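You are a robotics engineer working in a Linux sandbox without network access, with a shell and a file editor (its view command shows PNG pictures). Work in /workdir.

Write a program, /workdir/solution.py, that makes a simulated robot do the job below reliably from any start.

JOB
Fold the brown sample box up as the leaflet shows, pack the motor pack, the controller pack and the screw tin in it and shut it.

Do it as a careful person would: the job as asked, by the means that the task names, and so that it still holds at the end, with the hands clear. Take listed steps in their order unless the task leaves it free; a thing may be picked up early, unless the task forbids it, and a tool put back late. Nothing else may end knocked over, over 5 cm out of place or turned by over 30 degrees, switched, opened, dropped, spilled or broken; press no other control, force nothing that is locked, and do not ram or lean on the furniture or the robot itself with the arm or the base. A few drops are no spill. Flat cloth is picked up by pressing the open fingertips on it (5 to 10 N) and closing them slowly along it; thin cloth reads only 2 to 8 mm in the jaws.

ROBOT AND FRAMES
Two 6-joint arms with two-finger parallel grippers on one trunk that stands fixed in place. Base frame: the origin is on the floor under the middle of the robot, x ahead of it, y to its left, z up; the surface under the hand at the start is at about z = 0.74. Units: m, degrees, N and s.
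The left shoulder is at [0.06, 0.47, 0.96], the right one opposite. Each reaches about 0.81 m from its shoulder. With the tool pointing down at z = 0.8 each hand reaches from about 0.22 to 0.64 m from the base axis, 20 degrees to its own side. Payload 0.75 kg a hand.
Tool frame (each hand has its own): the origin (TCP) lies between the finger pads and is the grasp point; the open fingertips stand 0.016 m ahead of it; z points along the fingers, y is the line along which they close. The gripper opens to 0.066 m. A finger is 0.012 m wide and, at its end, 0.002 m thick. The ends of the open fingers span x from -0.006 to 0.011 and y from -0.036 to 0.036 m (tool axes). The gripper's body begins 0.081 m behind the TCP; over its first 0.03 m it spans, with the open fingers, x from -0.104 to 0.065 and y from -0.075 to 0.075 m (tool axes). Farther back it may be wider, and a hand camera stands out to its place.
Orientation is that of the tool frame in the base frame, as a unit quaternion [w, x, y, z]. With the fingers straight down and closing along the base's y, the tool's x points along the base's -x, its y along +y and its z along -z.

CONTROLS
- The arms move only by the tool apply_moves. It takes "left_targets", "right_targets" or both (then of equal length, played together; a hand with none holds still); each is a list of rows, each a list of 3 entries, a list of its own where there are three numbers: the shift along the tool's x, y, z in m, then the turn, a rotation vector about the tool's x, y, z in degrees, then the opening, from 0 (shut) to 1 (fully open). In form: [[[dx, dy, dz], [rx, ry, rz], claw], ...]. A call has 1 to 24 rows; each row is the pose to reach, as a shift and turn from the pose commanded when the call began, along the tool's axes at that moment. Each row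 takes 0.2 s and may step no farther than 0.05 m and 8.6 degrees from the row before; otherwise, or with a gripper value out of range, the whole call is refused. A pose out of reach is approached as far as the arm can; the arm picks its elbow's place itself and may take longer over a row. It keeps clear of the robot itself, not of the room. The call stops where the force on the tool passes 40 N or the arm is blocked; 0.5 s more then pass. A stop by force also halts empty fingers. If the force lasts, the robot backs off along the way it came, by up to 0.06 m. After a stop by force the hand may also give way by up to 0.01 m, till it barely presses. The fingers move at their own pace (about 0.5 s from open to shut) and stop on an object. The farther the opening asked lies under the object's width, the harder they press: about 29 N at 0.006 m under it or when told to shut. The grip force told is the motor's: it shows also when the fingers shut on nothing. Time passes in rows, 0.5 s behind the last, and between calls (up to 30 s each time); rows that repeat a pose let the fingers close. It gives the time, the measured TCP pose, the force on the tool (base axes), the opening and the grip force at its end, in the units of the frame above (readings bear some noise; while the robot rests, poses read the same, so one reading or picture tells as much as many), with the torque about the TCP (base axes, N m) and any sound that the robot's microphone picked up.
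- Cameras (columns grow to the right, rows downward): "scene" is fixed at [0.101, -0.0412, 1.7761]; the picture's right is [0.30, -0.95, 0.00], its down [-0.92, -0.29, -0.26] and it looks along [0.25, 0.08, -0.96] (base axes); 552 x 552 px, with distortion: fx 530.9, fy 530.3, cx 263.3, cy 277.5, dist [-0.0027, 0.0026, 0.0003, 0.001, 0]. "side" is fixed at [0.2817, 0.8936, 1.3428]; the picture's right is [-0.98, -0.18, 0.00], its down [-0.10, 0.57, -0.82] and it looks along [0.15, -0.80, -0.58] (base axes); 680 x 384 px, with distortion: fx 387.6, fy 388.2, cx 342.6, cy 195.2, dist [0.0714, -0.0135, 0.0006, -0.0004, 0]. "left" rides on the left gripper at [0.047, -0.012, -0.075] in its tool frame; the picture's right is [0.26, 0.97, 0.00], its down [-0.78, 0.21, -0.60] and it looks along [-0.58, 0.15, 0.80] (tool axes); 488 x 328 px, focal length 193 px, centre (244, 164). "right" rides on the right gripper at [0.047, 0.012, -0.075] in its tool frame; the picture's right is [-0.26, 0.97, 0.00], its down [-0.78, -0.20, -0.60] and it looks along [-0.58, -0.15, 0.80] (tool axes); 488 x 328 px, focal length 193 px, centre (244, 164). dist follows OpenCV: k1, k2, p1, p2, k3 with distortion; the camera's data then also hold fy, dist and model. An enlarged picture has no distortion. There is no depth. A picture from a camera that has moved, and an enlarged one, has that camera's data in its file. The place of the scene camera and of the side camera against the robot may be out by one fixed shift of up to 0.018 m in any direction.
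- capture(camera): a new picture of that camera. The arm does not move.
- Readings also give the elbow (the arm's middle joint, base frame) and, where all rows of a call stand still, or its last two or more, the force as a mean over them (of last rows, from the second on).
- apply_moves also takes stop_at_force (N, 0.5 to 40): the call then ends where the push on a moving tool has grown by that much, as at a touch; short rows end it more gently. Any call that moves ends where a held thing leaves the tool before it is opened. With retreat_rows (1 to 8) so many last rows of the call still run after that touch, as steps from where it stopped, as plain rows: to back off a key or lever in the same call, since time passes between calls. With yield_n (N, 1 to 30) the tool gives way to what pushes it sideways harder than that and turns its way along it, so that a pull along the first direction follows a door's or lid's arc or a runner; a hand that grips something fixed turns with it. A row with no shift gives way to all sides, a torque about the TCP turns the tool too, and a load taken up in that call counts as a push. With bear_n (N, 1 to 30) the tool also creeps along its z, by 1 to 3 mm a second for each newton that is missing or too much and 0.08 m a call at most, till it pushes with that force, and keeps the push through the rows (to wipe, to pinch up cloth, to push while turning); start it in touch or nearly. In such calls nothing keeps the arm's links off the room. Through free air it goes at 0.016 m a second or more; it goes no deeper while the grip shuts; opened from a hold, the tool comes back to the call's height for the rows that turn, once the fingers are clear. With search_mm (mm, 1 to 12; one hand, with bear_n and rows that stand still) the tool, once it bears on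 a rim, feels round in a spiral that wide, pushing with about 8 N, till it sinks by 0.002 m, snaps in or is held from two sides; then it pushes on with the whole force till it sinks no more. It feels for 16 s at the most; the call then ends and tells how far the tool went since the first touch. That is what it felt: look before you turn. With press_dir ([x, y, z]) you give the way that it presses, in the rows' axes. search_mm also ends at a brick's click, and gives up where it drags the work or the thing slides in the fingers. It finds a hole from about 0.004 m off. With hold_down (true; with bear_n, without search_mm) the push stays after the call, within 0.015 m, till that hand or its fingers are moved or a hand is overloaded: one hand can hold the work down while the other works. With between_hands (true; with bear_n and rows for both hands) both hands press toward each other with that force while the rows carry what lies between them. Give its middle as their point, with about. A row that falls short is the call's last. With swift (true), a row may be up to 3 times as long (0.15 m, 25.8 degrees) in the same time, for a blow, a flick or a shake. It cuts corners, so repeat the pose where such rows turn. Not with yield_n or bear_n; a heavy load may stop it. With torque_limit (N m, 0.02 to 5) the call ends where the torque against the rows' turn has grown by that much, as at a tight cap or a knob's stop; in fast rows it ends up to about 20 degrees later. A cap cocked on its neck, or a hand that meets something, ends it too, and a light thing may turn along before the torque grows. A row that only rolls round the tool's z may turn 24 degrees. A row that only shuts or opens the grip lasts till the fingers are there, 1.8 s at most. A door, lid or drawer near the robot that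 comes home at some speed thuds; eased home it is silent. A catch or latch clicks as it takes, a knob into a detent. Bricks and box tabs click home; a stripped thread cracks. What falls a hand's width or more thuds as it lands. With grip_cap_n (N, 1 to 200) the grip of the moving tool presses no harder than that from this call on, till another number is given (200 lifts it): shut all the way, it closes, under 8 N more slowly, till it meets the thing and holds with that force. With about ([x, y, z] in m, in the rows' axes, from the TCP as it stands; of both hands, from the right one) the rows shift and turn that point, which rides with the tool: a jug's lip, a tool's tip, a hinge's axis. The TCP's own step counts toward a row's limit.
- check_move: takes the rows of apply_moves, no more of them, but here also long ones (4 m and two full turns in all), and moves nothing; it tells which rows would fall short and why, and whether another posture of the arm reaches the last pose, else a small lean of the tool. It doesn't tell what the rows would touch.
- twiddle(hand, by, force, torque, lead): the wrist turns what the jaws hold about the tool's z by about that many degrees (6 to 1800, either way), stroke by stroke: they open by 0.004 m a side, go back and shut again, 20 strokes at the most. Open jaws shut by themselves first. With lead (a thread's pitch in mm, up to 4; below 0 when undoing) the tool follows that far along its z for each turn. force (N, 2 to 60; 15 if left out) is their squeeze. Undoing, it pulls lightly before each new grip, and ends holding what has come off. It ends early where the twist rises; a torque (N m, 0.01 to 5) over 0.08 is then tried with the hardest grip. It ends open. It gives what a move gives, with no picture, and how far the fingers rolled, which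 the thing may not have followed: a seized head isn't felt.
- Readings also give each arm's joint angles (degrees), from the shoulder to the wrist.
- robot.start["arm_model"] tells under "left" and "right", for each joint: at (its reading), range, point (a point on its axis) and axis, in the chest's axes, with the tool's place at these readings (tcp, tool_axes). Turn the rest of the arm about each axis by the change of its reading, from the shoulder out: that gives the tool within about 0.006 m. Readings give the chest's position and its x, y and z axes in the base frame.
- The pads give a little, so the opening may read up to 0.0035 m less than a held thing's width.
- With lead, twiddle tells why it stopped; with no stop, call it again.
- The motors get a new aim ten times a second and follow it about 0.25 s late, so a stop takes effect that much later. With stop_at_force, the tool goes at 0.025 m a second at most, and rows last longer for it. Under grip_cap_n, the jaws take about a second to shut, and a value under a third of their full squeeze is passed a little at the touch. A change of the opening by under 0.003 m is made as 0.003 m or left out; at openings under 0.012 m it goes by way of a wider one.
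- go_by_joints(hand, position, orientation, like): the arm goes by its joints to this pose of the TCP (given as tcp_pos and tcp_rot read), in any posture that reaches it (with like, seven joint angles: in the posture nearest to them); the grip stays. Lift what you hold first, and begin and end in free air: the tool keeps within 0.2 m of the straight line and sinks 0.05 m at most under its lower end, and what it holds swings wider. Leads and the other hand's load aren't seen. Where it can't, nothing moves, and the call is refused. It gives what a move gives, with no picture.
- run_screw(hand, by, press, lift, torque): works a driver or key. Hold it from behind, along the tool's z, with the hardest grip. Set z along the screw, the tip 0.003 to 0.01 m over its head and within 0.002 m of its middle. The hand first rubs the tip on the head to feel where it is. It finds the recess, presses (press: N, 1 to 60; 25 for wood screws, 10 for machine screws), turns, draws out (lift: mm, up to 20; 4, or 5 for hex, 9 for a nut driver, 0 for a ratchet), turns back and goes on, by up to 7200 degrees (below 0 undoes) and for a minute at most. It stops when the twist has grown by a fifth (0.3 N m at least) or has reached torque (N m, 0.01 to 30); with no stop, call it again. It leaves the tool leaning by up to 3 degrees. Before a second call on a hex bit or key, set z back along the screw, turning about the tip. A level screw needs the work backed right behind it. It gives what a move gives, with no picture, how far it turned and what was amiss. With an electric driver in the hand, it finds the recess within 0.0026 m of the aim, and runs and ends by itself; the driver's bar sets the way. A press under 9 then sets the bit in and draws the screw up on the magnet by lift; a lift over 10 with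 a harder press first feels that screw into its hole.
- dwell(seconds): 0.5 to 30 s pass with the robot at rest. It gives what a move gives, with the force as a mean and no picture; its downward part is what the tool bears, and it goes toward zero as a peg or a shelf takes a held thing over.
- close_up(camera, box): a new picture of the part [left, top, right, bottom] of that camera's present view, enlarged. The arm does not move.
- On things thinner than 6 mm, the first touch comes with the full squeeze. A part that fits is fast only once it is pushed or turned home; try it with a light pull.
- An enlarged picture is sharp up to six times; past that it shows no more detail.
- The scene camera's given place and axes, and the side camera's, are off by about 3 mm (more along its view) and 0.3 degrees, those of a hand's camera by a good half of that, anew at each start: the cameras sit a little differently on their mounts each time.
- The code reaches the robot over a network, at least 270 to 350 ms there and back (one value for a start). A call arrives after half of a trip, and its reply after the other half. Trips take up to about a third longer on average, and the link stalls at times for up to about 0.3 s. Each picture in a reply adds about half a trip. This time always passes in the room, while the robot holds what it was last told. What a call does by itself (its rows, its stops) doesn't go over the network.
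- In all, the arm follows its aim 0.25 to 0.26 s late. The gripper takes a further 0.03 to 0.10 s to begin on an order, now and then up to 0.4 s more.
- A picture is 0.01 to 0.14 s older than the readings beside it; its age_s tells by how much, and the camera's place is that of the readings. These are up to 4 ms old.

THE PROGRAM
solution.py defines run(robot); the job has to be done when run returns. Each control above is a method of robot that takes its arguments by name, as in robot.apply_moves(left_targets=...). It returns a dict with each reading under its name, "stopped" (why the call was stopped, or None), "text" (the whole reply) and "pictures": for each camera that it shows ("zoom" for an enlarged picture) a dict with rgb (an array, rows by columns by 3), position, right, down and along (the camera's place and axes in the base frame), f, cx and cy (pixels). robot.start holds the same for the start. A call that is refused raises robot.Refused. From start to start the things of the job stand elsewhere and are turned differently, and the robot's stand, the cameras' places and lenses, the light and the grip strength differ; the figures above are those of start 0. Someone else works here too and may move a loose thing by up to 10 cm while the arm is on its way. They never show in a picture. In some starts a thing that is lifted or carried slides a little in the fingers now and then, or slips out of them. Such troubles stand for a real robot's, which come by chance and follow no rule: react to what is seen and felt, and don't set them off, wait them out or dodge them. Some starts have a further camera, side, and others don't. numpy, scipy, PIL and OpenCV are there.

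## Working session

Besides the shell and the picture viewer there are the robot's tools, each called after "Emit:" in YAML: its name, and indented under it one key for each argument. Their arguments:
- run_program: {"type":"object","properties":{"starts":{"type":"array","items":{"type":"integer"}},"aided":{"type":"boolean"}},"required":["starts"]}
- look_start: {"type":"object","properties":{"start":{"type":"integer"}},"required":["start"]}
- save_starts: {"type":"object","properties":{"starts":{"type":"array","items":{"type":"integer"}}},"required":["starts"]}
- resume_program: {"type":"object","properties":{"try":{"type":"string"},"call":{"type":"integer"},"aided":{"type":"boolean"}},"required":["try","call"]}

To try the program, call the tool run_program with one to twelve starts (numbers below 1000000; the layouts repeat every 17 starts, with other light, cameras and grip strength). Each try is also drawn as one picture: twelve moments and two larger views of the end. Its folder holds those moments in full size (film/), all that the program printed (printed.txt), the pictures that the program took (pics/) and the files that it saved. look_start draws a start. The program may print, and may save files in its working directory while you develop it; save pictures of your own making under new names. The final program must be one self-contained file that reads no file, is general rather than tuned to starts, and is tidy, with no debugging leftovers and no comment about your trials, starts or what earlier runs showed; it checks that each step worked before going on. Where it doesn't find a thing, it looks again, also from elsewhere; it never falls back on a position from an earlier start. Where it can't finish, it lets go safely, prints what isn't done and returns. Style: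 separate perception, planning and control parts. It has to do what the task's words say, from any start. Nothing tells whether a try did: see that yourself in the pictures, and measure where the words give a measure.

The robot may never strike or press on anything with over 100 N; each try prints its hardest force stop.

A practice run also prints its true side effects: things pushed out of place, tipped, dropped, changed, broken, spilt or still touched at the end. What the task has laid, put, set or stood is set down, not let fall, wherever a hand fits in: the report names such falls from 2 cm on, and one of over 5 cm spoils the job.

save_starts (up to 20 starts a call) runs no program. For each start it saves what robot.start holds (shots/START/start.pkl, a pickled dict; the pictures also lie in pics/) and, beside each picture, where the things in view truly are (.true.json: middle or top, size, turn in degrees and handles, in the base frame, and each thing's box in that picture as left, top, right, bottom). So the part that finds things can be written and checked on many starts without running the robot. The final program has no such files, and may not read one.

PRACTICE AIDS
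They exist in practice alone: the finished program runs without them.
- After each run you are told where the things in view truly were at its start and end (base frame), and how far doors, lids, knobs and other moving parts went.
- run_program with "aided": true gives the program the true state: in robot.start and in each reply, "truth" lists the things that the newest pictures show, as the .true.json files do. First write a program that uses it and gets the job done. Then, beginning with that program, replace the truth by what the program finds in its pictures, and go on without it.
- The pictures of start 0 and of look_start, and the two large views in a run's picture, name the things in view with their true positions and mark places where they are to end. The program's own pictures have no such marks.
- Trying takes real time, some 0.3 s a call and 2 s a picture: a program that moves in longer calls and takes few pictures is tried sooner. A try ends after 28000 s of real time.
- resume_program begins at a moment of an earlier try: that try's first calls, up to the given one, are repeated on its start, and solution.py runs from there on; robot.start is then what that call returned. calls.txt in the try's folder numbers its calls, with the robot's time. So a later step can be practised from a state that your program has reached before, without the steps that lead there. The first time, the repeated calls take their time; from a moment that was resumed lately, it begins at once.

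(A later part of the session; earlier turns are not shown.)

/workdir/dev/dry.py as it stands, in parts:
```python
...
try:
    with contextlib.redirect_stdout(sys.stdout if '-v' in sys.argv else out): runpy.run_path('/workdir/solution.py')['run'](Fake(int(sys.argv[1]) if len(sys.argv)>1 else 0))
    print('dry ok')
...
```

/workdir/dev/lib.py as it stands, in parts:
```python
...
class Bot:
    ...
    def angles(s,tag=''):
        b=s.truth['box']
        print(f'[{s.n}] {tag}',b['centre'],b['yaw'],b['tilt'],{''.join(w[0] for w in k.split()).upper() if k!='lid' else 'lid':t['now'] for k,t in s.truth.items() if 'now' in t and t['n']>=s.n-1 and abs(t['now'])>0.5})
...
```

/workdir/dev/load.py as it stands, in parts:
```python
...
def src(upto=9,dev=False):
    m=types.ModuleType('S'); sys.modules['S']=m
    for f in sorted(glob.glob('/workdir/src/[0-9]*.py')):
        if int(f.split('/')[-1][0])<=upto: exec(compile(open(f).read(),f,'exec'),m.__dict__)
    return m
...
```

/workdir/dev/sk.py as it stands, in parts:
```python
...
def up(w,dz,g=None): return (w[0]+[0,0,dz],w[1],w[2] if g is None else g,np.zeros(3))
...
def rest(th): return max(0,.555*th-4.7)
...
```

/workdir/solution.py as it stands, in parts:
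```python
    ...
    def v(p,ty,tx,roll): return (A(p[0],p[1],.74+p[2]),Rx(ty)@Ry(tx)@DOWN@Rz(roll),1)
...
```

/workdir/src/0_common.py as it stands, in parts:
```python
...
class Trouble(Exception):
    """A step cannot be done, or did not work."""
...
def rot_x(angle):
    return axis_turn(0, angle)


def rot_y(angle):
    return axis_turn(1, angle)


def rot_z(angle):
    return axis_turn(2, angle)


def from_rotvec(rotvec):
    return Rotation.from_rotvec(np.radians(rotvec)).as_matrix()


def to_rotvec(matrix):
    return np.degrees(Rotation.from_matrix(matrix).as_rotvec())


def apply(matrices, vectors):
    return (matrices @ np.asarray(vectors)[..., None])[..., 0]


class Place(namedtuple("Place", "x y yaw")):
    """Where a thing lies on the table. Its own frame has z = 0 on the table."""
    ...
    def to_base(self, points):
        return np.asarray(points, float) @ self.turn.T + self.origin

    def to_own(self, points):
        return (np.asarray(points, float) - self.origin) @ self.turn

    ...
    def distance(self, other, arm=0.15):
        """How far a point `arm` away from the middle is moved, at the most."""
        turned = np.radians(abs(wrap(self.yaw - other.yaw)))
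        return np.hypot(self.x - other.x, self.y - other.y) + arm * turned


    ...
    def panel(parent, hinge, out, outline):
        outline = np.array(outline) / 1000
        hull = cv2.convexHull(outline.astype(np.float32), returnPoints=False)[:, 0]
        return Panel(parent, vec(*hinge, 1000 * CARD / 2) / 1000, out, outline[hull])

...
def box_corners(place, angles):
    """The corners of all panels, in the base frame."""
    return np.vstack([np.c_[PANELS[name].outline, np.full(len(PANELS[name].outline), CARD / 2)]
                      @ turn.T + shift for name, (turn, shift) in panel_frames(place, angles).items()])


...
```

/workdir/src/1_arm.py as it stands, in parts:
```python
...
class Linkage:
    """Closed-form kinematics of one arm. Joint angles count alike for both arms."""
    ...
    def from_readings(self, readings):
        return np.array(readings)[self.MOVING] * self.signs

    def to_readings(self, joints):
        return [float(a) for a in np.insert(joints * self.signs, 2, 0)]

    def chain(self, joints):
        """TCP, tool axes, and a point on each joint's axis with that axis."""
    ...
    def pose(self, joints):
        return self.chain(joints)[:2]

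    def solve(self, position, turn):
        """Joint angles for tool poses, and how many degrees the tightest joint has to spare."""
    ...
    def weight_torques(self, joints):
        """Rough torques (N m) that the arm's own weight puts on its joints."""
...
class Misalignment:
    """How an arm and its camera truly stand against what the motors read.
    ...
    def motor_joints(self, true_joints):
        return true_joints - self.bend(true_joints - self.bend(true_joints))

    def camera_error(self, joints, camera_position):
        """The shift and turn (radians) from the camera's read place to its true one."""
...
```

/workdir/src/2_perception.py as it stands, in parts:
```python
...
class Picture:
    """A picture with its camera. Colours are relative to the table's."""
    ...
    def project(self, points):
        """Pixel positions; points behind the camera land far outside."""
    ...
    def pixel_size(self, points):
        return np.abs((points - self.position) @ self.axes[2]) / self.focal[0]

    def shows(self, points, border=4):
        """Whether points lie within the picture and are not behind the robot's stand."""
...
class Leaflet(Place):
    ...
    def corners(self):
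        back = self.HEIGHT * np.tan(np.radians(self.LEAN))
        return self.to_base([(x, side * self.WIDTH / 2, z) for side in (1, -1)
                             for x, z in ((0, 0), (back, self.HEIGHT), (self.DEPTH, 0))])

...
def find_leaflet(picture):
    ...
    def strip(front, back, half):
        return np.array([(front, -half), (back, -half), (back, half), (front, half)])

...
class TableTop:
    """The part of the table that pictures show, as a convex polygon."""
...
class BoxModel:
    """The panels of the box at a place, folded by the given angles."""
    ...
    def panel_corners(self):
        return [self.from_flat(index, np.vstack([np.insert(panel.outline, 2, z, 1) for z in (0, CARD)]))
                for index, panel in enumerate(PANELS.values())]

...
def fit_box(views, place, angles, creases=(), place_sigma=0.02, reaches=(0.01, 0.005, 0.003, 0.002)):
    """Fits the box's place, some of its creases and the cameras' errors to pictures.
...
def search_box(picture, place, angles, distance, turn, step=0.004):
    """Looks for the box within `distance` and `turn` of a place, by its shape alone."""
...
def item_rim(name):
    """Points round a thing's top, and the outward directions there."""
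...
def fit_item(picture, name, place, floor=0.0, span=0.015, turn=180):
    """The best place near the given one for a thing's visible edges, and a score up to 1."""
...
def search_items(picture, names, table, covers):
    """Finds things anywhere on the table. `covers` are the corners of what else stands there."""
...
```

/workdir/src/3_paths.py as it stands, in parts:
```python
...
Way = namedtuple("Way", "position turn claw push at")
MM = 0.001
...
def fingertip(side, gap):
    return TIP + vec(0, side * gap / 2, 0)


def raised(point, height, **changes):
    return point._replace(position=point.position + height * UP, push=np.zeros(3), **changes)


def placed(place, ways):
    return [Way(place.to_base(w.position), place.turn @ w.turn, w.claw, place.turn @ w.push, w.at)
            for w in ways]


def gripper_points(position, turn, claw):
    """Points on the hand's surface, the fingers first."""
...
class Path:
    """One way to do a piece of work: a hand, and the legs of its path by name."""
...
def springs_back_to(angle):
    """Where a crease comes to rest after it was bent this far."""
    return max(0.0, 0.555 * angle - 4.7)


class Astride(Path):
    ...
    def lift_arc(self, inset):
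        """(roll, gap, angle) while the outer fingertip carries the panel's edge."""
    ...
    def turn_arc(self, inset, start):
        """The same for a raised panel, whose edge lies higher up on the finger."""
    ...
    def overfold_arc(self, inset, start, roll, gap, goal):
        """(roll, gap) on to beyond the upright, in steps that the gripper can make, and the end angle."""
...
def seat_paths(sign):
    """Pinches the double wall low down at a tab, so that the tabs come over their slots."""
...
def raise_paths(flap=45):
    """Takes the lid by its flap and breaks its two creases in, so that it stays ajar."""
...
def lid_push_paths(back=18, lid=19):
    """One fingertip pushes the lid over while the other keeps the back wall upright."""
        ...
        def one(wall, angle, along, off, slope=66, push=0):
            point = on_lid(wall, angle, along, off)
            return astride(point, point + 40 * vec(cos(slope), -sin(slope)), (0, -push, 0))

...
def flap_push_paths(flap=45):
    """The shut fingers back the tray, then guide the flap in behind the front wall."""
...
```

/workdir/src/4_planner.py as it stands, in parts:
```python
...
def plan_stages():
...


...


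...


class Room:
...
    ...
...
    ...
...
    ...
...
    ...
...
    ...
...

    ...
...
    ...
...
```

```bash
                             "hold": [side_grip_path("left", -1, 0.03, 25, spin, 10) for spin in (90, -90)],
                             "roll": roll_paths(), "far tab": seat_paths(1)},
              {"front wall": 89, "wall top": 86, "inner wall": 94, "far side": 90, "near side": 90,
               "far front ear": 90, "near front ear": 90}),
        Stage("ears tucked", {"hold": top_press_paths(), **{f"{side} back ear": tuck_paths(SIDES[side])
                                                            for side in SIDES}},
              {"far back ear": 88, "near back ear": 88}),
        Stage("near wing", {"fold": astride_paths("left", "near wing", -0.013, 0.0395, 44)}, {"near wing": 93}),
        Stage("far wing", {"fold": astride_paths("left", "far wing", 0.013, 0.0395, 44)}, {"far wing": 93}),
        Stage("flap", {"fold": astride_paths("left", "flap", 0, 0.0406, 35)}, {"flap": 45}),
        Stage("packing", {name: slot_paths(name) for name in ITEMS}, {}),
        Stage("lid", {"hold": front_grip_paths(), "raise": raise_paths(), "push": lid_push_paths(),
                      "guide": flap_push_paths()}, {"back wall": 90, "lid": 90, "flap": 90}),
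    ]


def box_points(place, angles, cell=0.02):
    return thinned(BoxModel(place, angles).from_flat(RIMS.panel, RIMS.point), cell)


def item_points(name, place):
    rim = item_rim(name)[0]
    return place.to_base(np.vstack([rim, rim * (0.5, 0.5, 1), rim * (1, 1, 0.4)]))


def spread(places, points):
    """Points given in a thing's own frame, for each of the places (rows of x, y, yaw)."""
    origins = np.insert(places[:, :2], 2, TABLE, 1)
    return points @ np.swapaxes(rot_z(places[:, 2]), 1, 2) + origins[:, None]


def passage(start, goal, step=0.02):
    count = int(start.distance(goal) / step) + 2
    return [start.toward(goal, share) for share in np.linspace(0, 1, count)]


class Room:
    """Tells how much room paths leave to the arms' limits and the fixed things.

    Room is in mm; a degree left to a joint counts for two.
    """

    def __init__(self, linkages, table, leaflet):
        self.linkages, self.table, self.leaflet = linkages, table, leaflet

    def clearance(self, points):
        stand = np.maximum(points[..., 0] - STAND_FRONT, points[..., 2] - STAND_TOP)
        return np.minimum(stand + 0.01, self.leaflet.clearance(points)) / MM

    def of_path(self, path, places):
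        places = np.array(places, float).reshape(-1, 3)
        joints, spare = self.linkages[path.hand].solve(spread(places, path.positions),
                                                       rot_z(places[:, 2])[:, None] @ path.turns)
        wraps = (np.abs(np.diff(joints, axis=1)) > 120).any((1, 2))
        room = np.where(wraps, -50, 2 * spare.min(1))
        hopeful = room > -20
        swept = spread(places[hopeful], path.swept)
        on_table = self.table.depth(swept[:, path.swept[:, 2] < 0.008]).min(1, initial=1) / MM + 15
        room[hopeful] = np.minimum.reduce([room[hopeful], self.clearance(swept).min(1), on_table])
        return room

    def of_box(self, angles, places):
        points = spread(np.array(places), box_points(Place(0, 0, 0), angles) - TABLE * UP)
        tall = points[:, points[0, :, 2] > STAND_UNDER - 0.005]
        base = spread(np.array(places), np.insert(PANELS["base"].outline, 2, 0, 1))
        return np.minimum.reduce([self.leaflet.clearance(points).min(1) / MM + 5,
                                  self.clearance(tall).min(1, initial=99), self.table.depth(base).min(1) / MM + 15])

    def choose(self, paths, places):
        """The first path that has good room at all the places, else the one with the most."""
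        rooms = [self.of_path(path, places).min() - 0.5 * k for k, path in enumerate(paths)]
        best = int(np.argmax(np.minimum(rooms, 16)))
        if rooms[best] + 0.5 * best < 0:
            raise Trouble("no hand has room to work there")
        return paths[best]


class BoxPlanner:
    """Chooses where the box lies in each stage, with as few moves as the room allows."""

    MOVE = 1.5
    BEST = Place(0.39, 0.0, -5)

    def __init__(self, room, stages):
        self.room, self.stages = room, stages
        self.shapes = [{}]
        for stage in stages:
            self.shapes.append(self.shapes[-1] | stage.angles)
        self.drags, self.carries = drag_paths(), {side: carry_paths(side) for side in SIDES}
        self.spots = np.array(list(product(np.arange(0.35, 0.481, 0.01), np.arange(-0.1, 0.29, 0.02))))
        self.grid = np.array([(*spot, yaw) for spot in self.spots for yaw in range(-25, 21, 5)])
        self.least = np.zeros(len(stages) + 1)
        self.grid_costs = self.costs(self.grid, 0, learn=True)

    def stage_room(self, index, places):
        room = self.room.of_box(self.shapes[index], places)
        for paths in self.stages[index].paths.values():
            best = np.full(len(places), -99.0)
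            for k, path in enumerate(paths):
                open_ = (room > 0) & (best < 25)
                if open_.any():
                    best[open_] = np.maximum(best[open_], self.room.of_path(path, places[open_]) - k // 2)
            room = np.minimum(room, best)
        return room

    def costs(self, places, first, learn=False):
        """For each stage from `first` on: the cost of the rest of the job, begun at the places."""
        odd = np.hypot(places[:, 0] - self.BEST.x, 0.002 * (places[:, 2] - self.BEST.yaw))
        costs, ahead = {}, np.zeros(len(places))
        for index in range(len(self.stages) - 1, first - 1, -1):
            room = self.stage_room(index, places)
            own = (np.maximum(22 - room, 0) / 12)**2 + odd + np.where(room < 3, 50, 0)
            costs[index] = ahead = own + np.minimum(ahead, self.least[index + 1] + self.MOVE)
            if learn:
                self.least[index] = ahead.min()
        return costs

    def movers(self, index):
        """The paths by which the box can be moved before a stage."""
        raised_sides = [side for side in ("near", "far") if f"{side} side" in self.shapes[index]]
        return [path for side in raised_sides for path in self.carries[side]] or self.drags

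    def next_place(self, index, place):
        """Where to do a stage, and the path by which to move the box there (None to stay)."""
        staying = self.costs(np.array([place]), index)[index][0]
        if index == 0:
            places = np.insert(self.spots, 2, place.yaw, 1)
            costs = self.costs(places, 0)[0]
        else:
            places, costs = self.grid, self.grid_costs[index]
        costs = costs + self.MOVE + 2 * np.hypot(*(places[:, :2] - place[:2]).T)
        for k in np.argsort(costs)[:60]:
            if costs[k] >= staying:
                break
            steps = passage(place, Place(*places[k]))
            room = self.room.of_box(self.shapes[index], steps)
            if room.min() >= min(room[0] - 1, 8):
                try:
                    return steps[-1], self.room.choose(self.movers(index), steps)
                except Trouble:
                    continue
        return place, None

    def needed_area(self, index, place, last):
        """Low points that the box and the hands sweep from one stage to another."""
        points = []
        for k in range(index, last + 1):
            goal = self.next_place(k, place)[0]
            points += [box_points(step, self.shapes[k]) for step in passage(place, goal, 0.03)]
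            place = goal
            if self.stages[k].name != "packing":
                points += [place.to_base(paths[0].swept) for paths in self.stages[k].paths.values()]
        points = np.vstack(points)
        return thinned(points[points[:, 2] < TABLE + 0.04, :2], 0.01)


# One move of a thing: the path, and its frame's places on the way.
Transfer = namedtuple("Transfer", "path steps")


class ItemPlanner:
    """Plans how a thing gets into its slot, or out of the way."""

    def __init__(self, room):
        self.room = room
        self.spots = np.array(list(product(np.arange(0.25, 0.66, 0.015), np.arange(-0.45, 0.15, 0.015))))
        self.spots = self.spots[room.table.depth(self.spots) > 0.045]
        self.spots = self.spots[room.leaflet.clearance(np.insert(self.spots, 2, TABLE, 1)) > 0.06]

    def clear_of(self, path, places, obstacles):
        """The room of a path, counting the loose things round it, too."""
        places = np.array(places).reshape(-1, 3)
        gaps = obstacles.query(spread(places, path.swept), distance_upper_bound=0.03)[0].min(1)
        return np.minimum(self.room.of_path(path, places), 2 * gaps / MM - 10)

    def grasps(self, name, place, obstacles, tilts):
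        """(cost, path, place of the path's frame) for the grasps that there is room for."""
        starts = [place._replace(yaw=place.yaw + spin) for spin in range(0, 360, ITEMS[name].period)]
        for hand, tilt in product(HANDS, tilts):
            path = grasp_path(hand, tilt)
            for start, room in zip(starts, self.clear_of(path, starts, obstacles)):
                if room > 4:
                    yield abs(tilt) / 20 + max(20 - room, 0) / 8 + (hand == "left"), path, start

    def first_possible(self, options):
        for _, path, start, goal in sorted(options, key=lambda option: option[0])[:80]:
            turn = wrap(goal.yaw - start.yaw)
            for yaw in (turn, turn - 360 * np.sign(turn)):
                steps = passage(start, goal._replace(yaw=start.yaw + yaw))
                poses = np.array(steps)
                joints = self.room.linkages[path.hand].solve(
                    spread(poses, path.positions), rot_z(poses[:, 2])[:, None] @ path.turns)[0]
                if self.room.of_path(path, steps).min() > 2 and np.abs(np.diff(joints, axis=0)).max() < 60:
                    return Transfer(path, steps)
        return None

    def into_box(self, name, place, box, obstacles):
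        slot = box.to_base((*SLOTS[name], 0))
        goals = [Place(*slot[:2], box.yaw + spin) for spin in (90, -90)]
        return self.first_possible([
            (cost + abs(wrap(goal.yaw - start.yaw)) / 120 + max(20 - room, 0) / 8, path, start, goal)
            for cost, path, start in self.grasps(name, place, obstacles, (0, 10, -10, 20, -20))
            for goal, room in zip(goals, self.room.of_path(path, goals)) if room > 3])

    def spot_costs(self, name, place, area, others):
        """Prefers near spots that are outside the area and easy for the right hand."""
        shoulder = self.room.linkages["right"].shoulder[:2]
        free = cKDTree(area).query(self.spots)[0] - item_radius(name)
        apart = np.min([np.hypot(*(self.spots - other[:2]).T) for other in others] + [free * 0 + 1], 0)
        return (np.where(free < 0.012, 20, 0) + 60 * np.maximum(0.035 - free, 0)
                + np.where(apart < 0.075, 99, 0) + 30 * np.maximum(0.11 - apart, 0)
                + 30 * np.maximum(np.hypot(*(self.spots - shoulder).T) - 0.57, 0)
                + 30 * np.maximum(0.3 - self.spots[:, 0], 0) + 2 * np.hypot(*(self.spots - place[:2]).T))

    def aside(self, name, place, area, others, box_area, obstacles):
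        """A grasp that takes a thing out of an area, or at least to an easier spot."""
        costs = self.spot_costs(name, place, area, others)
        costs[cKDTree(box_area).query(self.spots)[0] < item_radius(name) + 0.01] = 99
        order = np.argsort(costs)
        order = order[costs[order] < 90]
        options, best = [], {}
        for cost, path, start in self.grasps(name, place, obstacles, (0, 10, -10, 20, -20, 35, -35)):
            if cost < best.get(path, (99,))[0]:
                best[path] = cost, start
        for path, (cost, start) in best.items():
            for turn in (0, 45, -45, 90, -90):
                goals = np.insert(self.spots[order], 2, start.yaw + turn, 1)
                for k in np.flatnonzero(self.room.of_path(path, goals) > 10)[:3]:
                    if self.clear_of(path, goals[k], obstacles)[0] > 4:
                        options.append((cost + costs[order[k]] + abs(turn) / 120, path, start, Place(*goals[k])))
        return self.first_possible(options)

    def nudge(self, name, place, area, obstacles):
        """Slides a thing that no hand can grasp toward the right hand's easy reach."""
        free, options = cKDTree(area), []
        for heading, length in product(range(0, 360, 20), (0.04, 0.07, 0.1)):
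            goal = Place(place.x + length * cos(heading), place.y + length * sin(heading), place.yaw)
            outlines = np.array([step.to_base(item_rim(name)[0])[:, :2] for step in passage(place, goal, 0.01)])
            gaps = free.query(outlines)[0].min(1)
            if gaps[1:].min() > min(gaps[0] - 0.002, 0.008) and self.room.table.depth(vec(*goal)) > 0.03:
                cost = 30 * (max(0.3 - goal.x, 0) + max(np.hypot(goal.x - 0.06, goal.y + 0.47) - 0.55, 0)) + length
                options.append((cost, goal))
        moves = []
        for hand, tilt in product(HANDS, (0, 20, 35, -20, -35)):
            path = nudge_path(hand, tilt, ITEMS[name].height)
            starts = [place._replace(yaw=yaw) for yaw in range(0, 360, 20)]
            for start, room in zip(starts, self.clear_of(path, starts, obstacles)):
                moves += [(cost + abs(tilt) / 60 + max(20 - room, 0) / 8, path, start, goal._replace(yaw=start.yaw))
                          for cost, goal in sorted(options)[:4] if room > 4]
        return self.first_possible(moves)


def plan_route(linkage, start, goal, clearance):
    """Ways from one pose to another through free air, with the wrist turning as its joints allow.

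    `clearance` gives the room in mm that points have.
    """
    ends = [linkage.solve(w.position, w.turn)[0] for w in (start, goal)]
    count = int(max(np.abs(ends[1] - ends[0]).max() / 10, np.linalg.norm(goal.position - start.position) / 0.03)) + 2
    shares = np.linspace(0, 1, count)[:, None]
    by_joints, turns = linkage.pose(ends[0] + shares * (ends[1] - ends[0]))
    claws = np.interp(shares[:, 0], (0, 1), (start.claw, goal.claw))
    bulge = np.minimum(3 * np.minimum(shares, 1 - shares), 1)
    best = (-np.inf, None)
    for rise, back, line in product((0, 0.03, 0.06, 0.1, 0.15), (0, 0.06, 0.12), (True, False)):
        positions = start.position + shares * (goal.position - start.position) if line else by_joints
        positions = positions + bulge * vec(-back, 0, 0) + rise * UP
        joints, spare = linkage.solve(positions, turns)
        if spare[1:-1].min(initial=9) < 1 or np.abs(np.diff(joints, axis=0)).max() > 45:
            continue
        room = clearance(np.array([gripper_points(*pose) for pose in zip(positions, turns, claws)])).min(1)
        if rise and min(spare[0], spare[-1]) < 1:
            continue
        score = min(room.min(), 20) - 30 * rise - 20 * back - (not line)
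        if score > best[0]:
            best = (score, [Way(*pose, np.zeros(3), goal.at) for pose in zip(positions, turns, claws)])
        if room.min() >= 20:
            break
    if best[0] < -8:
        raise Trouble("no free route for the hand")
    return best[1] + [goal]


E
cat > dev/t_plan.py <<'E'
import sys,time,os; sys.path.insert(0,'/workdir/dev')
from load import *
S=src(4); globals().update({k:v for k,v in S.__dict__.items() if not k.startswith('__')})
def world(i):
    T=truth(i); start=pickle.load(open(f'shots/{i}/start.pkl','rb'))
    f=f'runs/055_start{i}/pics/003_scene.png'; sc=Picture(pic(f) if os.path.exists(f) else start['pictures']['scene']).moved(vec(0,.005,-.012,0,0,0))
    lf=find_leaflet(sc); tb=TableTop([sc]); b=T['brown sample box']
    if i in(4,8,12,16): k=np.argmax(tb.inward[:,1]); tb.offsets[tb.inward[:,1]>.5]-=.08
    return Room({h:Linkage(start,h) for h in HANDS},tb,lf),Place(*b['centre'][:2],b['yaw']),{n:Place(*T[n]['centre'][:2],T[n]['yaw']) for n in ITEMS}
if __name__=='__main__':
  t=time.time(); stages=plan_stages(); print('stages',time.time()-t)
  for i in [int(a) for a in sys.argv[1:]] or range(17):
    room,p,items=world(i); t=time.time(); P=BoxPlanner(room,stages); t1=time.time(); out=[]
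    print(i,'leaflet',np.array(room.leaflet).round(3),'box',np.array(p))
    for k,s in enumerate(stages):
        p,path=P.next_place(k,p); out.append((f'->{np.array(p).round(2)}{path.hand[0]} ' if path else '')+f'{P.stage_room(k,np.array([p]))[0]:.0f}')
    print('   ',' '.join(out),'t',round(t1-t,1),round(time.time()-t1,1))
E
python3 dev/t_plan.py
```

```text
stages 0.20270705223083496
0 leaflet [0.665 0.19  0.   ] box [ 0.382  0.159 25.   ]
    26 10 ->[ 0.39 -0.04 -5.  ]l 19 28 23 23 27 27 36 32 31 t 1.3 0.3
1 leaflet [0.655 0.158 2.5  ] box [0.325 0.171 3.   ]
    45 ->[  0.39   0.18 -10.  ]l 21 28 ->[ 0.39 -0.04 -5.  ]l 28 23 23 27 27 36 32 31 t 1.3 0.3
2 leaflet [ 0.625  0.22  -9.5  ] box [  0.424   0.049 -10.   ]
    ->[  0.39   0.14 -10.  ]l 24 21 43 ->[ 0.39 -0.04 -5.  ]l 28 23 23 27 27 36 32 31 t 1.3 0.3
3 leaflet [ 0.635  0.193 -8.5  ] box [0.449 0.189 6.   ]
    22 26 ->[ 0.39 -0.04 -5.  ]l 19 28 23 23 27 27 36 33 31 t 1.3 0.3
4 leaflet [0.625 0.273 3.5  ] box [ 0.37   0.271 29.   ]
    46 ->[  0.39   0.28 -10.  ]l 21 ->[ 0.39 -0.04 -5.  ]l 19 28 23 23 27 27 36 33 31 t 1.2 0.3
5 leaflet [ 0.538  0.23  -8.5  ] box [  0.353   0.166 -17.   ]
    17 ->[0.4  0.18 0.  ]l 22 22 ->[ 0.39 -0.02  5.  ]l 28 19 25 10 18 31 21 31 t 0.7 0.2
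6 leaflet [  0.605   0.27  -16.5  ] box [ 0.338  0.165 -9.   ]
    40 ->[  0.39   0.16 -10.  ]l 21 36 ->[ 0.39 -0.04 -5.  ]l 28 23 23 27 19 36 33 31 t 1.1 0.3
7 leaflet [ 0.638  0.14  -5.5  ] box [  0.392   0.152 -21.   ]
    20 27 38 ->[ 0.39 -0.04 -5.  ]l 28 23 23 27 27 36 32 31 t 1.3 0.3
8 leaflet [0.515 0.358 1.   ] box [0.352 0.165 9.   ]
    20 ->[ 0.4   0.16 10.  ]l 24 17 ->[ 0.38 -0.02  5.  ]l 27 21 28 ->[ 0.38 -0.1   0.  ]r 18 16 24 42 32 t 0.8 0.3
9 leaflet [ 0.613  0.078 -3.5  ] box [0.343 0.16  4.   ]
    ->[0.43 0.14 4.  ]l 16 20 29 ->[ 0.41 -0.04 -5.  ]l 37 18 15 19 18 31 26 34 t 1.1 0.3
10 leaflet [0.688 0.255 6.   ] box [ 0.49   0.165 12.   ]
    ->[ 0.45  0.18 12.  ]l 24 20 ->[ 0.4  -0.04  0.  ]l 20 27 22 24 ->[ 0.42 -0.02 -5.  ]l 18 19 34 15 39 t 1.0 0.2
11 leaflet [ 0.64   0.235 10.   ] box [  0.338   0.142 -15.   ]
    39 ->[  0.39   0.14 -10.  ]l 21 43 ->[ 0.39 -0.04 -5.  ]l 28 23 23 27 27 36 33 31 t 1.3 0.3
12 leaflet [  0.545   0.348 -12.   ] box [  0.333   0.198 -20.   ]
    21 ->[0.39 0.18 0.  ]l 18 22 ->[ 0.39 -0.04 10.  ]l 23 23 23 ->[0.38 0.06 0.  ]l 18 ->[0.37 0.   5.  ]l 22 49 20 41 t 0.7 0.2
13 leaflet [0.658 0.223 1.5  ] box [ 0.352  0.188 18.   ]
    54 ->[  0.39   0.18 -10.  ]l 21 28 ->[ 0.39 -0.04 -5.  ]l 28 23 23 27 27 36 33 31 t 1.4 0.3
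14 leaflet [  0.52   0.22 -12.  ] box [ 0.365  0.207 -7.   ]
    ->[ 0.35  0.24 -7.  ]l 21 ->[ 0.39  0.2  -5.  ]l 19 18 ->[0.37 0.   0.  ]l 18 14 15 10 ->[0.37 0.   5.  ]l 21 21 20 21 t 0.6 0.2
15 leaflet [ 0.6    0.183 -9.5  ] box [  0.349   0.119 -23.   ]
    25 ->[  0.39   0.12 -10.  ]l 21 44 ->[ 0.39 -0.04 -5.  ]l 28 23 23 27 27 36 32 31 t 1.2 0.2
16 leaflet [  0.56    0.265 -12.   ] box [0.294 0.227 1.   ]
    30 ->[  0.39   0.22 -10.  ]l 21 ->[ 0.38 -0.02  0.  ]l 22 29 19 26 18 20 45 27 36 t 0.9 0.2
```

```bash
cd /workdir && python3 - <<'E'
s=open('src/4_planner.py').read()
s=s.replace("""        odd = np.hypot(places[:, 0] - self.BEST.x, 0.002 * (places[:, 2] - self.BEST.yaw))
""","""        odd = np.linalg.norm((places - self.BEST) * (1, 0.6, 0.002), axis=1)
""").replace("Place(0.39, 0.0, -5)","Place(0.39, 0.02, -5)")
open('src/4_planner.py','w').write(s)
E
cat > src/5_control.py <<'E'
# =============================================================================
# Control
# =============================================================================

PARKS = {"left": way((0.26, 0.6, 1.02), DOWN, FULL), "right": way((0.26, -0.5, 1.02), DOWN, FULL)}
NO_CAP = 200
Row = namedtuple("Row", "position turn joints sense way")


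class Arm:
    """One arm: turns true poses and forces into the commands that its soft joints need."""

    STIFFNESS = np.radians([120, 220, 140, 80, 80, 20])
    FRICTION = vec(0.25, 0.15, 0.4, 0.1, 0.14, 0.3)
    FRICTION_PER_LOAD = vec(0, 0.055, 0, 0, 0, 0)
    DROOP_PER_LOAD = vec(0, 0.115, 0.115, 0, 0, 0)

    def __init__(self, start, hand):
        self.linkage = Linkage(start, hand)
        self.misalignment = Misalignment(self.linkage)
        self.joints = self.linkage.from_readings(start[hand + "_joint angles"])
        self.sense = np.zeros(6)
        self.claw, self.push, self.at = FULL, np.zeros(3), TIP
        self.commanded = self.linkage.pose(self.joints)
        self.in_doubt = True

    def aim(self):
        """The true pose that the arm was last sent to."""
        return Way(*self.linkage.pose(self.misalignment.true_joints(self.joints)), self.claw, self.push, self.at)

    def lead(self, joints, sense, push, at):
        """How far the command has to be ahead of the joints: for friction, weight and the push."""
        tcp, turn, points, axes = self.linkage.chain(joints)
        load = self.linkage.weight_torques(joints)
        levers = np.cross(axes, (tcp + apply(turn, at))[..., None, :] - points)
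        return ((self.FRICTION + self.FRICTION_PER_LOAD * np.abs(load)) * sense
                - self.DROOP_PER_LOAD * load + apply(levers, push) / self.STIFFNESS)

    def rows(self, ways, step, turn_step):
        """Commands that lead through the ways in steps no longer than those given."""
        fine, last = [], self.aim()
        for goal in ways:
            turned = to_rotvec(last.turn.T @ goal.turn)
            count = max(np.linalg.norm(goal.position - last.position) / step, np.linalg.norm(turned) / turn_step,
                        np.linalg.norm(goal.push - last.push) / 4, 1)
            for share in np.linspace(0, 1, int(np.ceil(count - 1e-3)) + 1)[1:]:
                fine.append(Way(last.position + share * (goal.position - last.position),
                                last.turn @ from_rotvec(share * turned), last.claw + share * (goal.claw - last.claw),
                                last.push + share * (goal.push - last.push), goal.at))
            last = goal
        positions, turns, _, pushes, ats = (np.array(column) for column in zip(*fine))
        true_joints, spare = self.linkage.solve(positions, turns)
        joints = self.misalignment.motor_joints(true_joints)
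        moves = np.diff(np.vstack([self.joints, joints]), axis=0)
        if spare.min() < -3.9 or np.abs(moves).max() > 60:
            raise Trouble("a pose is out of the arm's reach")
        senses = [self.sense]
        for move in moves:
            senses.append(np.clip(senses[-1] + move / 0.08, -1, 1))
        senses = np.array(senses[1:])
        commands = self.linkage.pose(joints + self.lead(joints, senses, pushes, ats))
        return self.within_limits([Row(*row) for row in zip(*commands, joints, senses, fine)])

    def within_limits(self, rows):
        result, (position, turn) = [], self.commanded
        for row in rows:
            shift, turned = row.position - position, to_rotvec(turn.T @ row.turn)
            count = int(max(np.linalg.norm(shift) / 0.0495, np.linalg.norm(turned) / 8.5)) + 1
            result += [row._replace(position=position + shift * k / count, turn=turn @ from_rotvec(turned * k / count))
                       for k in range(1, count + 1)]
            position, turn = row.position, row.turn
        return result

    def targets(self, rows):
        position, turn = self.commanded
        return [[((row.position - position) @ turn).tolist(), to_rotvec(turn.T @ row.turn).tolist(),
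                 float(np.clip(row.way.claw / FULL, 0, 1))] for row in rows]

    def sent_to(self, row):
        self.commanded, self.joints, self.sense = (row.position, row.turn), row.joints, row.sense
        self.claw, self.push, self.at = row.way[2:]

    def halted_at(self, joints):
        self.joints, self.in_doubt = joints, True
        self.commanded = self.linkage.pose(joints + self.lead(joints, self.sense, self.push, self.at))

    def rests_at(self, position, turn):
        """Corrects the belief about the command by where the free arm has come to rest."""
        lead = self.lead(self.joints, self.sense, self.push, self.at)
        expected, expected_turn = self.linkage.pose(self.linkage.solve(*self.commanded)[0] - lead)
        self.commanded = (self.commanded[0] + 0.8 * (position - expected),
                          from_rotvec(0.8 * to_rotvec(turn @ expected_turn.T)) @ self.commanded[1])


class Rig:
    """Both arms, and the calls to the robot."""

    def __init__(self, robot):
        self.robot, self.readings = robot, robot.start
        self.arms = {hand: Arm(robot.start, hand) for hand in HANDS}
        self.heard = ""

    def call(self, name, **arguments):
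        try:
            reply = getattr(self.robot, name)(**arguments)
        except self.robot.Refused as refusal:
            raise Trouble(f"the robot refused a call: {refusal}") from None
        if "left_tcp_pos" in reply:
            self.readings = reply
        self.heard += "".join(line for line in reply["text"].splitlines() if line.startswith("heard"))
        dev_call(self, name, reply)  # DEV
        return reply

    def read_pose(self, hand):
        w, x, y, z = self.readings[hand + "_tcp_rot"]
        return vec(*self.readings[hand + "_tcp_pos"]), Rotation.from_quat([x, y, z, w]).as_matrix()

    def read_joints(self, hand):
        return self.arms[hand].linkage.from_readings(self.readings[hand + "_joint angles"])

    def opening(self, hand):
        return self.readings[hand + "_opening"]

    def true_point(self, hand, at):
        """Where a point of the tool truly is."""
        arm, joints, (position, turn) = self.arms[hand], self.read_joints(hand), self.read_pose(hand)
        read, read_turn = arm.linkage.pose(joints)
        true, true_turn = arm.linkage.pose(arm.misalignment.true_joints(joints))
        return position + true - read + true_turn @ read_turn.T @ turn @ at

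    def lag(self, hand):
        """From where the hand was sent to where it is."""
        aim = self.arms[hand].aim()
        return self.true_point(hand, aim.at) - aim.position - aim.turn @ aim.at

    def move(self, legs, step=0.025, turn_step=6, hold=0, cap=None):
        """Moves one hand or both along ways. Returns False if a held thing got away."""
        rows = {hand: self.arms[hand].rows(ways, step, turn_step) for hand, ways in legs.items()}
        count = max(map(len, rows.values())) + hold
        rows = {hand: own + own[-1:] * (count - len(own)) for hand, own in rows.items()}
        options = {"grip_cap_n": cap} if cap else {}
        for first in range(0, count, 24):
            parts = {hand: own[first:first + 24] for hand, own in rows.items()}
            targets = {hand + "_targets": self.arms[hand].targets(part) for hand, part in parts.items()}
            stopped = self.call("apply_moves", **targets, **options)["stopped"]
            for hand, part in parts.items():
                self.arms[hand].sent_to(part[-1])
                if stopped:
                    self.arms[hand].halted_at(self.read_joints(hand))
            dev_moved(self, parts, stopped)  # DEV
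            if stopped and "held thing" in stopped:
                return False
            if stopped:
                raise Trouble(f"a move was stopped: {stopped}")
        return True

    def settle(self, hand):
        self.arms[hand].rests_at(*self.read_pose(hand))

    def jump(self, hand, goal):
        """Goes by the joints, after which the arm's posture and command are known for sure."""
        arm = self.arms[hand]
        joints = arm.misalignment.motor_joints(arm.linkage.solve(goal.position, goal.turn)[0])
        position, turn = arm.linkage.pose(joints)
        x, y, z, w = Rotation.from_matrix(turn).as_quat().tolist()
        self.call("go_by_joints", hand=hand, position=position.tolist(), orientation=[w, x, y, z],
                  like=arm.linkage.to_readings(joints))
        arm.sent_to(Row(position, turn, joints, np.zeros(6), raised(goal, 0, claw=arm.claw)))
        arm.in_doubt = False

    def travel(self, hand, goal, clearance):
        """Goes through free air to above the goal, and down to it."""
        arm = self.arms[hand]
        start, above = (raised(w, max(0, TABLE + 0.1 - w.position[2])) for w in (arm.aim(), goal))
        if arm.in_doubt:
            self.move({hand: [start]})
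            self.jump(hand, start)
        route = plan_route(arm.linkage, start, above, clearance)
        self.move({hand: route}, step=0.045, turn_step=8, cap=NO_CAP)
        if np.abs(self.read_joints(hand) - arm.joints).max() > 20:
            self.jump(hand, above)
        self.settle(hand)
        if above.position[2] > goal.position[2] + 0.002:
            self.move({hand: [goal]})
            self.settle(hand)

    def withdraw(self, hand):
        """Lets go of whatever the hand bears on or holds, and lifts it clear."""
        aim = self.arms[hand].aim()
        if aim.position[2] < TABLE + 0.2:
            loose = raised(aim, 0, claw=min(FULL, self.opening(hand) + 0.016))
            self.move({hand: [loose] * 3 + [raised(loose, max(0.04, TABLE + 0.11 - aim.position[2]))]}, step=0.015)


class Eyes:
    """Takes pictures and gives them their cameras' true places."""

    def __init__(self, rig):
        self.rig = rig
        self.scene_data = rig.robot.start["pictures"]["scene"]
        self.scene_error = np.zeros(6)
        self.whites = {}

    def take(self, camera, box=None):
        if box is None:
            data = self.rig.call("capture", camera=camera)["pictures"][camera]
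        else:
            data = self.rig.call("close_up", camera=camera, box=box)["pictures"]["zoom"]
        return Picture(data, self.whites.get(camera))

    def scene(self):
        picture = self.take("scene")
        self.whites.setdefault("scene", picture.white)
        return picture.moved(self.scene_error)

    def close_up(self, points, margin=0.03):
        """The part of the scene camera's view that holds the points."""
        whole = Picture(self.scene_data, np.ones(3)).moved(self.scene_error)
        pixels, border = whole.project(points), margin / whole.pixel_size(points).mean()
        half = min(np.ptp(pixels, axis=0).max() / 2 + border, whole.size.min() / 2)
        middle = np.clip((pixels.min(0) + pixels.max(0)) / 2, half, whole.size - half)
        return self.take("scene", np.r_[middle - half, middle + half].tolist()).moved(self.scene_error)

    def from_hand(self, hand):
        picture = self.take(hand)
        error = self.rig.arms[hand].misalignment.camera_error(self.rig.read_joints(hand), picture.position)
        return picture.moved(error)


class Folder:
    """Folds up a panel that lies on the table, with one hand astride its crease."""

    def __init__(self, job, path):
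        self.job, self.rig, self.path, self.hand = job, job.rig, path, path.hand
        self.foot = self.roll = 0

    def move(self, ways, **options):
        return self.rig.move({self.hand: placed(self.job.box, ways)}, **options)

    def way(self, roll, gap, **more):
        return self.path.way(self.foot, roll, gap, **more)

    def inset_for(self, angle):
        """How far inside the crease to stand, so that the outer finger just clears the panel."""
        if angle < 6:
            return self.path.first_inset
        return min(0.026, FULL - self.path.length * cos(angle) - 0.006)

    def true_foot(self):
        point = self.rig.true_point(self.hand, fingertip(-self.path.flip, self.rig.opening(self.hand)))
        return ((self.job.box.to_own(point) - self.path.hinge) @ self.path.frame)[0]

    def hover(self, angle):
        self.foot = -self.inset_for(angle)
        self.job.travel(self.hand, placed(self.job.box, [self.way(0, FULL, lift=0.008)])[0])

    def stand(self, inset, roll, press):
        self.foot, self.roll = -inset, roll
        self.move([self.way(roll, FULL, lift=0.005)], step=0.012)
        self.move([self.way(roll, FULL), self.way(roll, FULL, press=press)], step=0.004)

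    def release(self):
        """Opens and rolls back, with the inner fingertip staying on its spot."""
        gap, before = self.rig.opening(self.hand), self.true_foot()
        count = max(3, int((FULL - gap) / 0.0045))
        self.move([self.way(self.roll, gap, press=9)]
                  + [self.way(self.roll * (1 - k / count), min(FULL, gap + max(0.004, (FULL - gap) * (k + 1) / count)),
                              press=9) for k in range(count)] + [self.way(0, FULL, press=9)], turn_step=6.5)
        self.foot += self.true_foot() - before
        self.move([self.way(0, FULL), self.way(0, FULL, lift=0.004)], step=0.004)

    def lift(self):
        """Pinches the flat panel by its edge and rolls it up. Returns the angle to expect, or None."""
        inset, length, press = self.path.first_inset, self.path.length, 23
        self.stand(inset, -2, press)
        claw = inset + length - 0.014
        self.move([self.way(-2, inset + length - 0.001, claw=claw, press=press)], hold=5, cap=8)
        gap = self.rig.opening(self.hand)
        arc = self.path.lift_arc(gap + 0.0005 - length) if gap > claw + 0.003 else []
        if arc:
            self.move([self.way(roll, gap, claw=claw, press=press) for roll in (-2.7, -3.3, -3.3)]
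                      + [self.way(roll, width, claw=claw, press=press, pull=6)
                         for roll, width, _ in [(-3.1, gap, 0)] + arc], turn_step=3.2)
            self.roll, self.foot = arc[-1][0], self.true_foot()
        held = bool(arc) and self.rig.opening(self.hand) > claw + 0.002
        self.release()
        return springs_back_to(arc[-1][2]) if held else None

    def turn(self, angle, goal):
        """Bends the raised panel on toward the goal. Returns the angle to expect."""
        inset, press = self.inset_for(max(angle, 6)), 20
        self.stand(inset, 0, press)
        arc = self.path.turn_arc(inset, angle)
        self.roll, gap, reached = arc[-1]
        steep = reached - self.roll >= 50
        claw = gap - (0.003 if steep else 0.009)
        self.move([self.way(roll, width, claw=claw, press=press, pull=pull)
                   for roll, width, pull in [(0, arc[0][1], 0)] * 4 + [(*point[:2], 3) for point in arc]],
                  turn_step=4, cap=6)
        if steep:
            arc, reached = self.path.overfold_arc(inset, reached, self.roll, claw, goal)
            self.roll = arc[-1][0]
            self.move([self.way(roll, width, claw=arc[-1][1] - 0.003 if k >= len(arc) - 2 else width,
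                                press=press, pull=3) for k, (roll, width) in enumerate(arc)],
                      turn_step=5, hold=4, cap=16)
        self.release()
        return springs_back_to(reached)

    def flatten(self):
        """Lays a standing panel right over, so that it springs back to the upright only."""
        self.stand(self.path.length + 0.01, 22, 20)
        self.move([self.way(22, gap, press=20, pull=3) for gap in np.linspace(0.0625, 0.028, 9)]
                  + [self.way(roll, 0.028, press=20) for roll in np.linspace(22, 5, 6)], hold=2, cap=20)
        self.move([self.way(22, 0.028, press=9)], turn_step=5)
        self.move([self.way(22, gap, press=9) for gap in np.linspace(0.033, FULL, 7)]
                  + [self.way(22, FULL), self.way(22, FULL, lift=0.004)])
        return 93


E
cat > src/6_job.py <<'E'
# =============================================================================
# The job
# =============================================================================


class Job:
    """Does the stages in the leaflet's order, and checks each before the next."""

    ATTEMPTS = 4

    def __init__(self, robot):
        self.rig = Rig(robot)
        self.eyes = Eyes(self.rig)
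        self.stages = plan_stages()
        self.done = 0
        self.box = self.room = self.box_planner = self.item_planner = None
        self.angles = dict.fromkeys(PANELS, 0.0)
        self.items, self.packed = {}, []

    def run(self):
        if self.room is None:
            self.survey()
        works = [lambda stage: self.fold_side(stage)] * 2 + [self.fold_ears] * 2 + [
            self.roll_front_wall, self.tuck_ears, self.fold_wing, self.fold_wing, self.fold_flap, self.pack, self.shut]
        while self.done < len(self.stages):
            dev_checkpoint(self)  # DEV
            stage = self.stages[self.done]
            for attempt in range(1, self.ATTEMPTS + 1):
                try:
                    self.make_room()
                    works[self.done](stage)
                    break
                except Trouble as trouble:
                    print(f"{stage.name}, attempt {attempt}: {trouble}")
                    self.clear_hands()
                    if attempt == self.ATTEMPTS:
                        raise
                    self.look()
            self.done += 1
        self.clear_hands()

    # ------------------------------------------------------------- looking

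    def survey(self):
        """Finds everything, and calibrates the cameras and arms on the flat blank."""
        for hand in HANDS:
            self.rig.jump(hand, PARKS[hand])
        for _ in range(3):
            scene = self.eyes.scene()
            score, self.box = search_box(scene, Place(0.4, 0.15, 0), {}, 0.35, 66)
            leaflet = find_leaflet(scene)
            if score > 0.4 and leaflet:
                break
        else:
            raise Trouble("the blank and the leaflet are not both in sight")
        linkages = {hand: arm.linkage for hand, arm in self.rig.arms.items()}
        self.room = Room(linkages, TableTop([scene]), leaflet)
        views = self.calibrate()
        scene = self.eyes.scene()
        self.room = Room(linkages, TableTop([scene] + views), find_leaflet(scene) or leaflet)
        self.box_planner, self.item_planner = BoxPlanner(self.room, self.stages), ItemPlanner(self.room)
        self.look()
        self.find_items(list(ITEMS))

    def calibrate(self):
        """Returns the hands' pictures, which also show how far the table extends."""
        misalignments = {hand: arm.misalignment for hand, arm in self.rig.arms.items()}
        for shift in (0, 0.03):
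            before, views = self.eyes.close_up(box_corners(self.box, {})), []
            for hand in HANDS:
                for view in calibration_views(hand, self.box, shift):
                    if self.room.of_path(Path(hand, view=[view]), [(0, 0, 0)])[0] > 0:
                        self.travel(hand, placed(Place(0, 0, 0), [view])[0])
                        views.append((hand, self.rig.read_joints(hand), self.eyes.take(hand)))
                self.park(hand)
            after = self.eyes.close_up(box_corners(self.box, {}))
            places = [fit_box([(picture, 1e-6, 1e-6)], search_box(picture, self.box, {}, 0.12, 30)[1], {}).place
                      for picture in (before, after)]
            self.box = places[1]
            if places[0].distance(places[1]) > 0.003:
                continue
            box, scene_error, used = calibrate([after], views, misalignments, self.box)
            if min(used[hand] for hand in HANDS) >= 4:
                self.box, self.eyes.scene_error = box, scene_error
                for hand in HANDS:
                    self.eyes.whites[hand] = np.median([view[2].white for view in views if view[0] == hand], 0)
                return [picture.moved(misalignments[hand].camera_error(joints, picture.position))
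                        for hand, joints, picture in views]
        raise Trouble("the hands' cameras do not see the blank well enough")

    def look(self, hand=None, creases=(), **expected):
        """Measures the box's place and the named creases again."""
        self.angles.update(expected.get("angles", {}))
        views = [(self.eyes.close_up(box_corners(self.box, self.angles)), 0.0002, 0.0002)]
        if hand:
            views.append((self.eyes.from_hand(hand), 0.003, 0.012))
        dev_angles(self)  # DEV
        fit = fit_box(views, self.box, self.angles, reaches=(0.02, 0.012, 0.006, 0.003, 0.002))
        if fit.matched < max(40, 0.6 * fit.expected):
            scene = self.eyes.scene()
            place = search_box(scene, self.box, self.angles, 0.14, 36)[1]
            views[0] = (self.eyes.close_up(box_corners(place, self.angles)), 0.0002, 0.0002)
            fit = fit_box(views, place, self.angles)
            if fit.matched < max(40, 0.5 * fit.expected):
                dev_looked(self, views, fit, creases)  # DEV
                raise Trouble("the box is not to be seen as it should be")
        dev_looked(self, views, fit, creases)  # DEV
        self.box = fit.place

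    def find_items(self, names):
        """Searches for things with the scene camera, and then from above with a hand's."""
        def pictures():
            yield self.eyes.scene()
            yield self.eyes.close_up(vec((0.2, -0.36, TABLE), (0.66, 0.14, TABLE), (0.2, 0.14, TABLE), (0.66, -0.36, TABLE)))
            for x, y in ((0.3, -0.1), (0.42, -0.28), (0.48, -0.06)):
                self.travel("right", way((x, y, TABLE + 0.2), DOWN, FULL))
                yield self.eyes.from_hand("right")

        missing = list(names)
        for picture in pictures():
            covers = [self.room.leaflet.corners()] + [item_points(name, place) for name, place in self.items.items()
                                                      if name not in missing]
            for hidden in (BoxModel(self.box, self.angles).panel_corners(), []):
                for name, (score, place) in search_items(picture, missing, self.room.table, covers + hidden).items():
                    if score > 0.58:
                        self.items[name] = place
                        covers.append(item_points(name, place))
                        missing.remove(name)
                if not missing:
                    dev_items(self)  # DEV
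                    return
        raise Trouble(f"the {' and the '.join(missing)} cannot be found")

    def check_items(self):
        """Makes sure that the things still lie where they were seen last."""
        self.park("right")
        scene, moved = self.eyes.scene(), []
        for name, place in self.items.items():
            if name not in self.packed and scene.shows(item_points(name, place), 10).all():
                score, self.items[name] = fit_item(scene, name, place, span=0.005, turn=8)
                if score < 0.55:
                    moved.append(name)
        if moved:
            self.park("left")
            self.find_items(moved)

    # -------------------------------------------------------------- moving

    def obstacles(self, but=None, height=0.007):
        points = np.vstack([box_points(self.box, self.angles, 0.008), [(0, 0, 9)]]
                           + [item_points(name, place) for name, place in self.items.items() if name != but])
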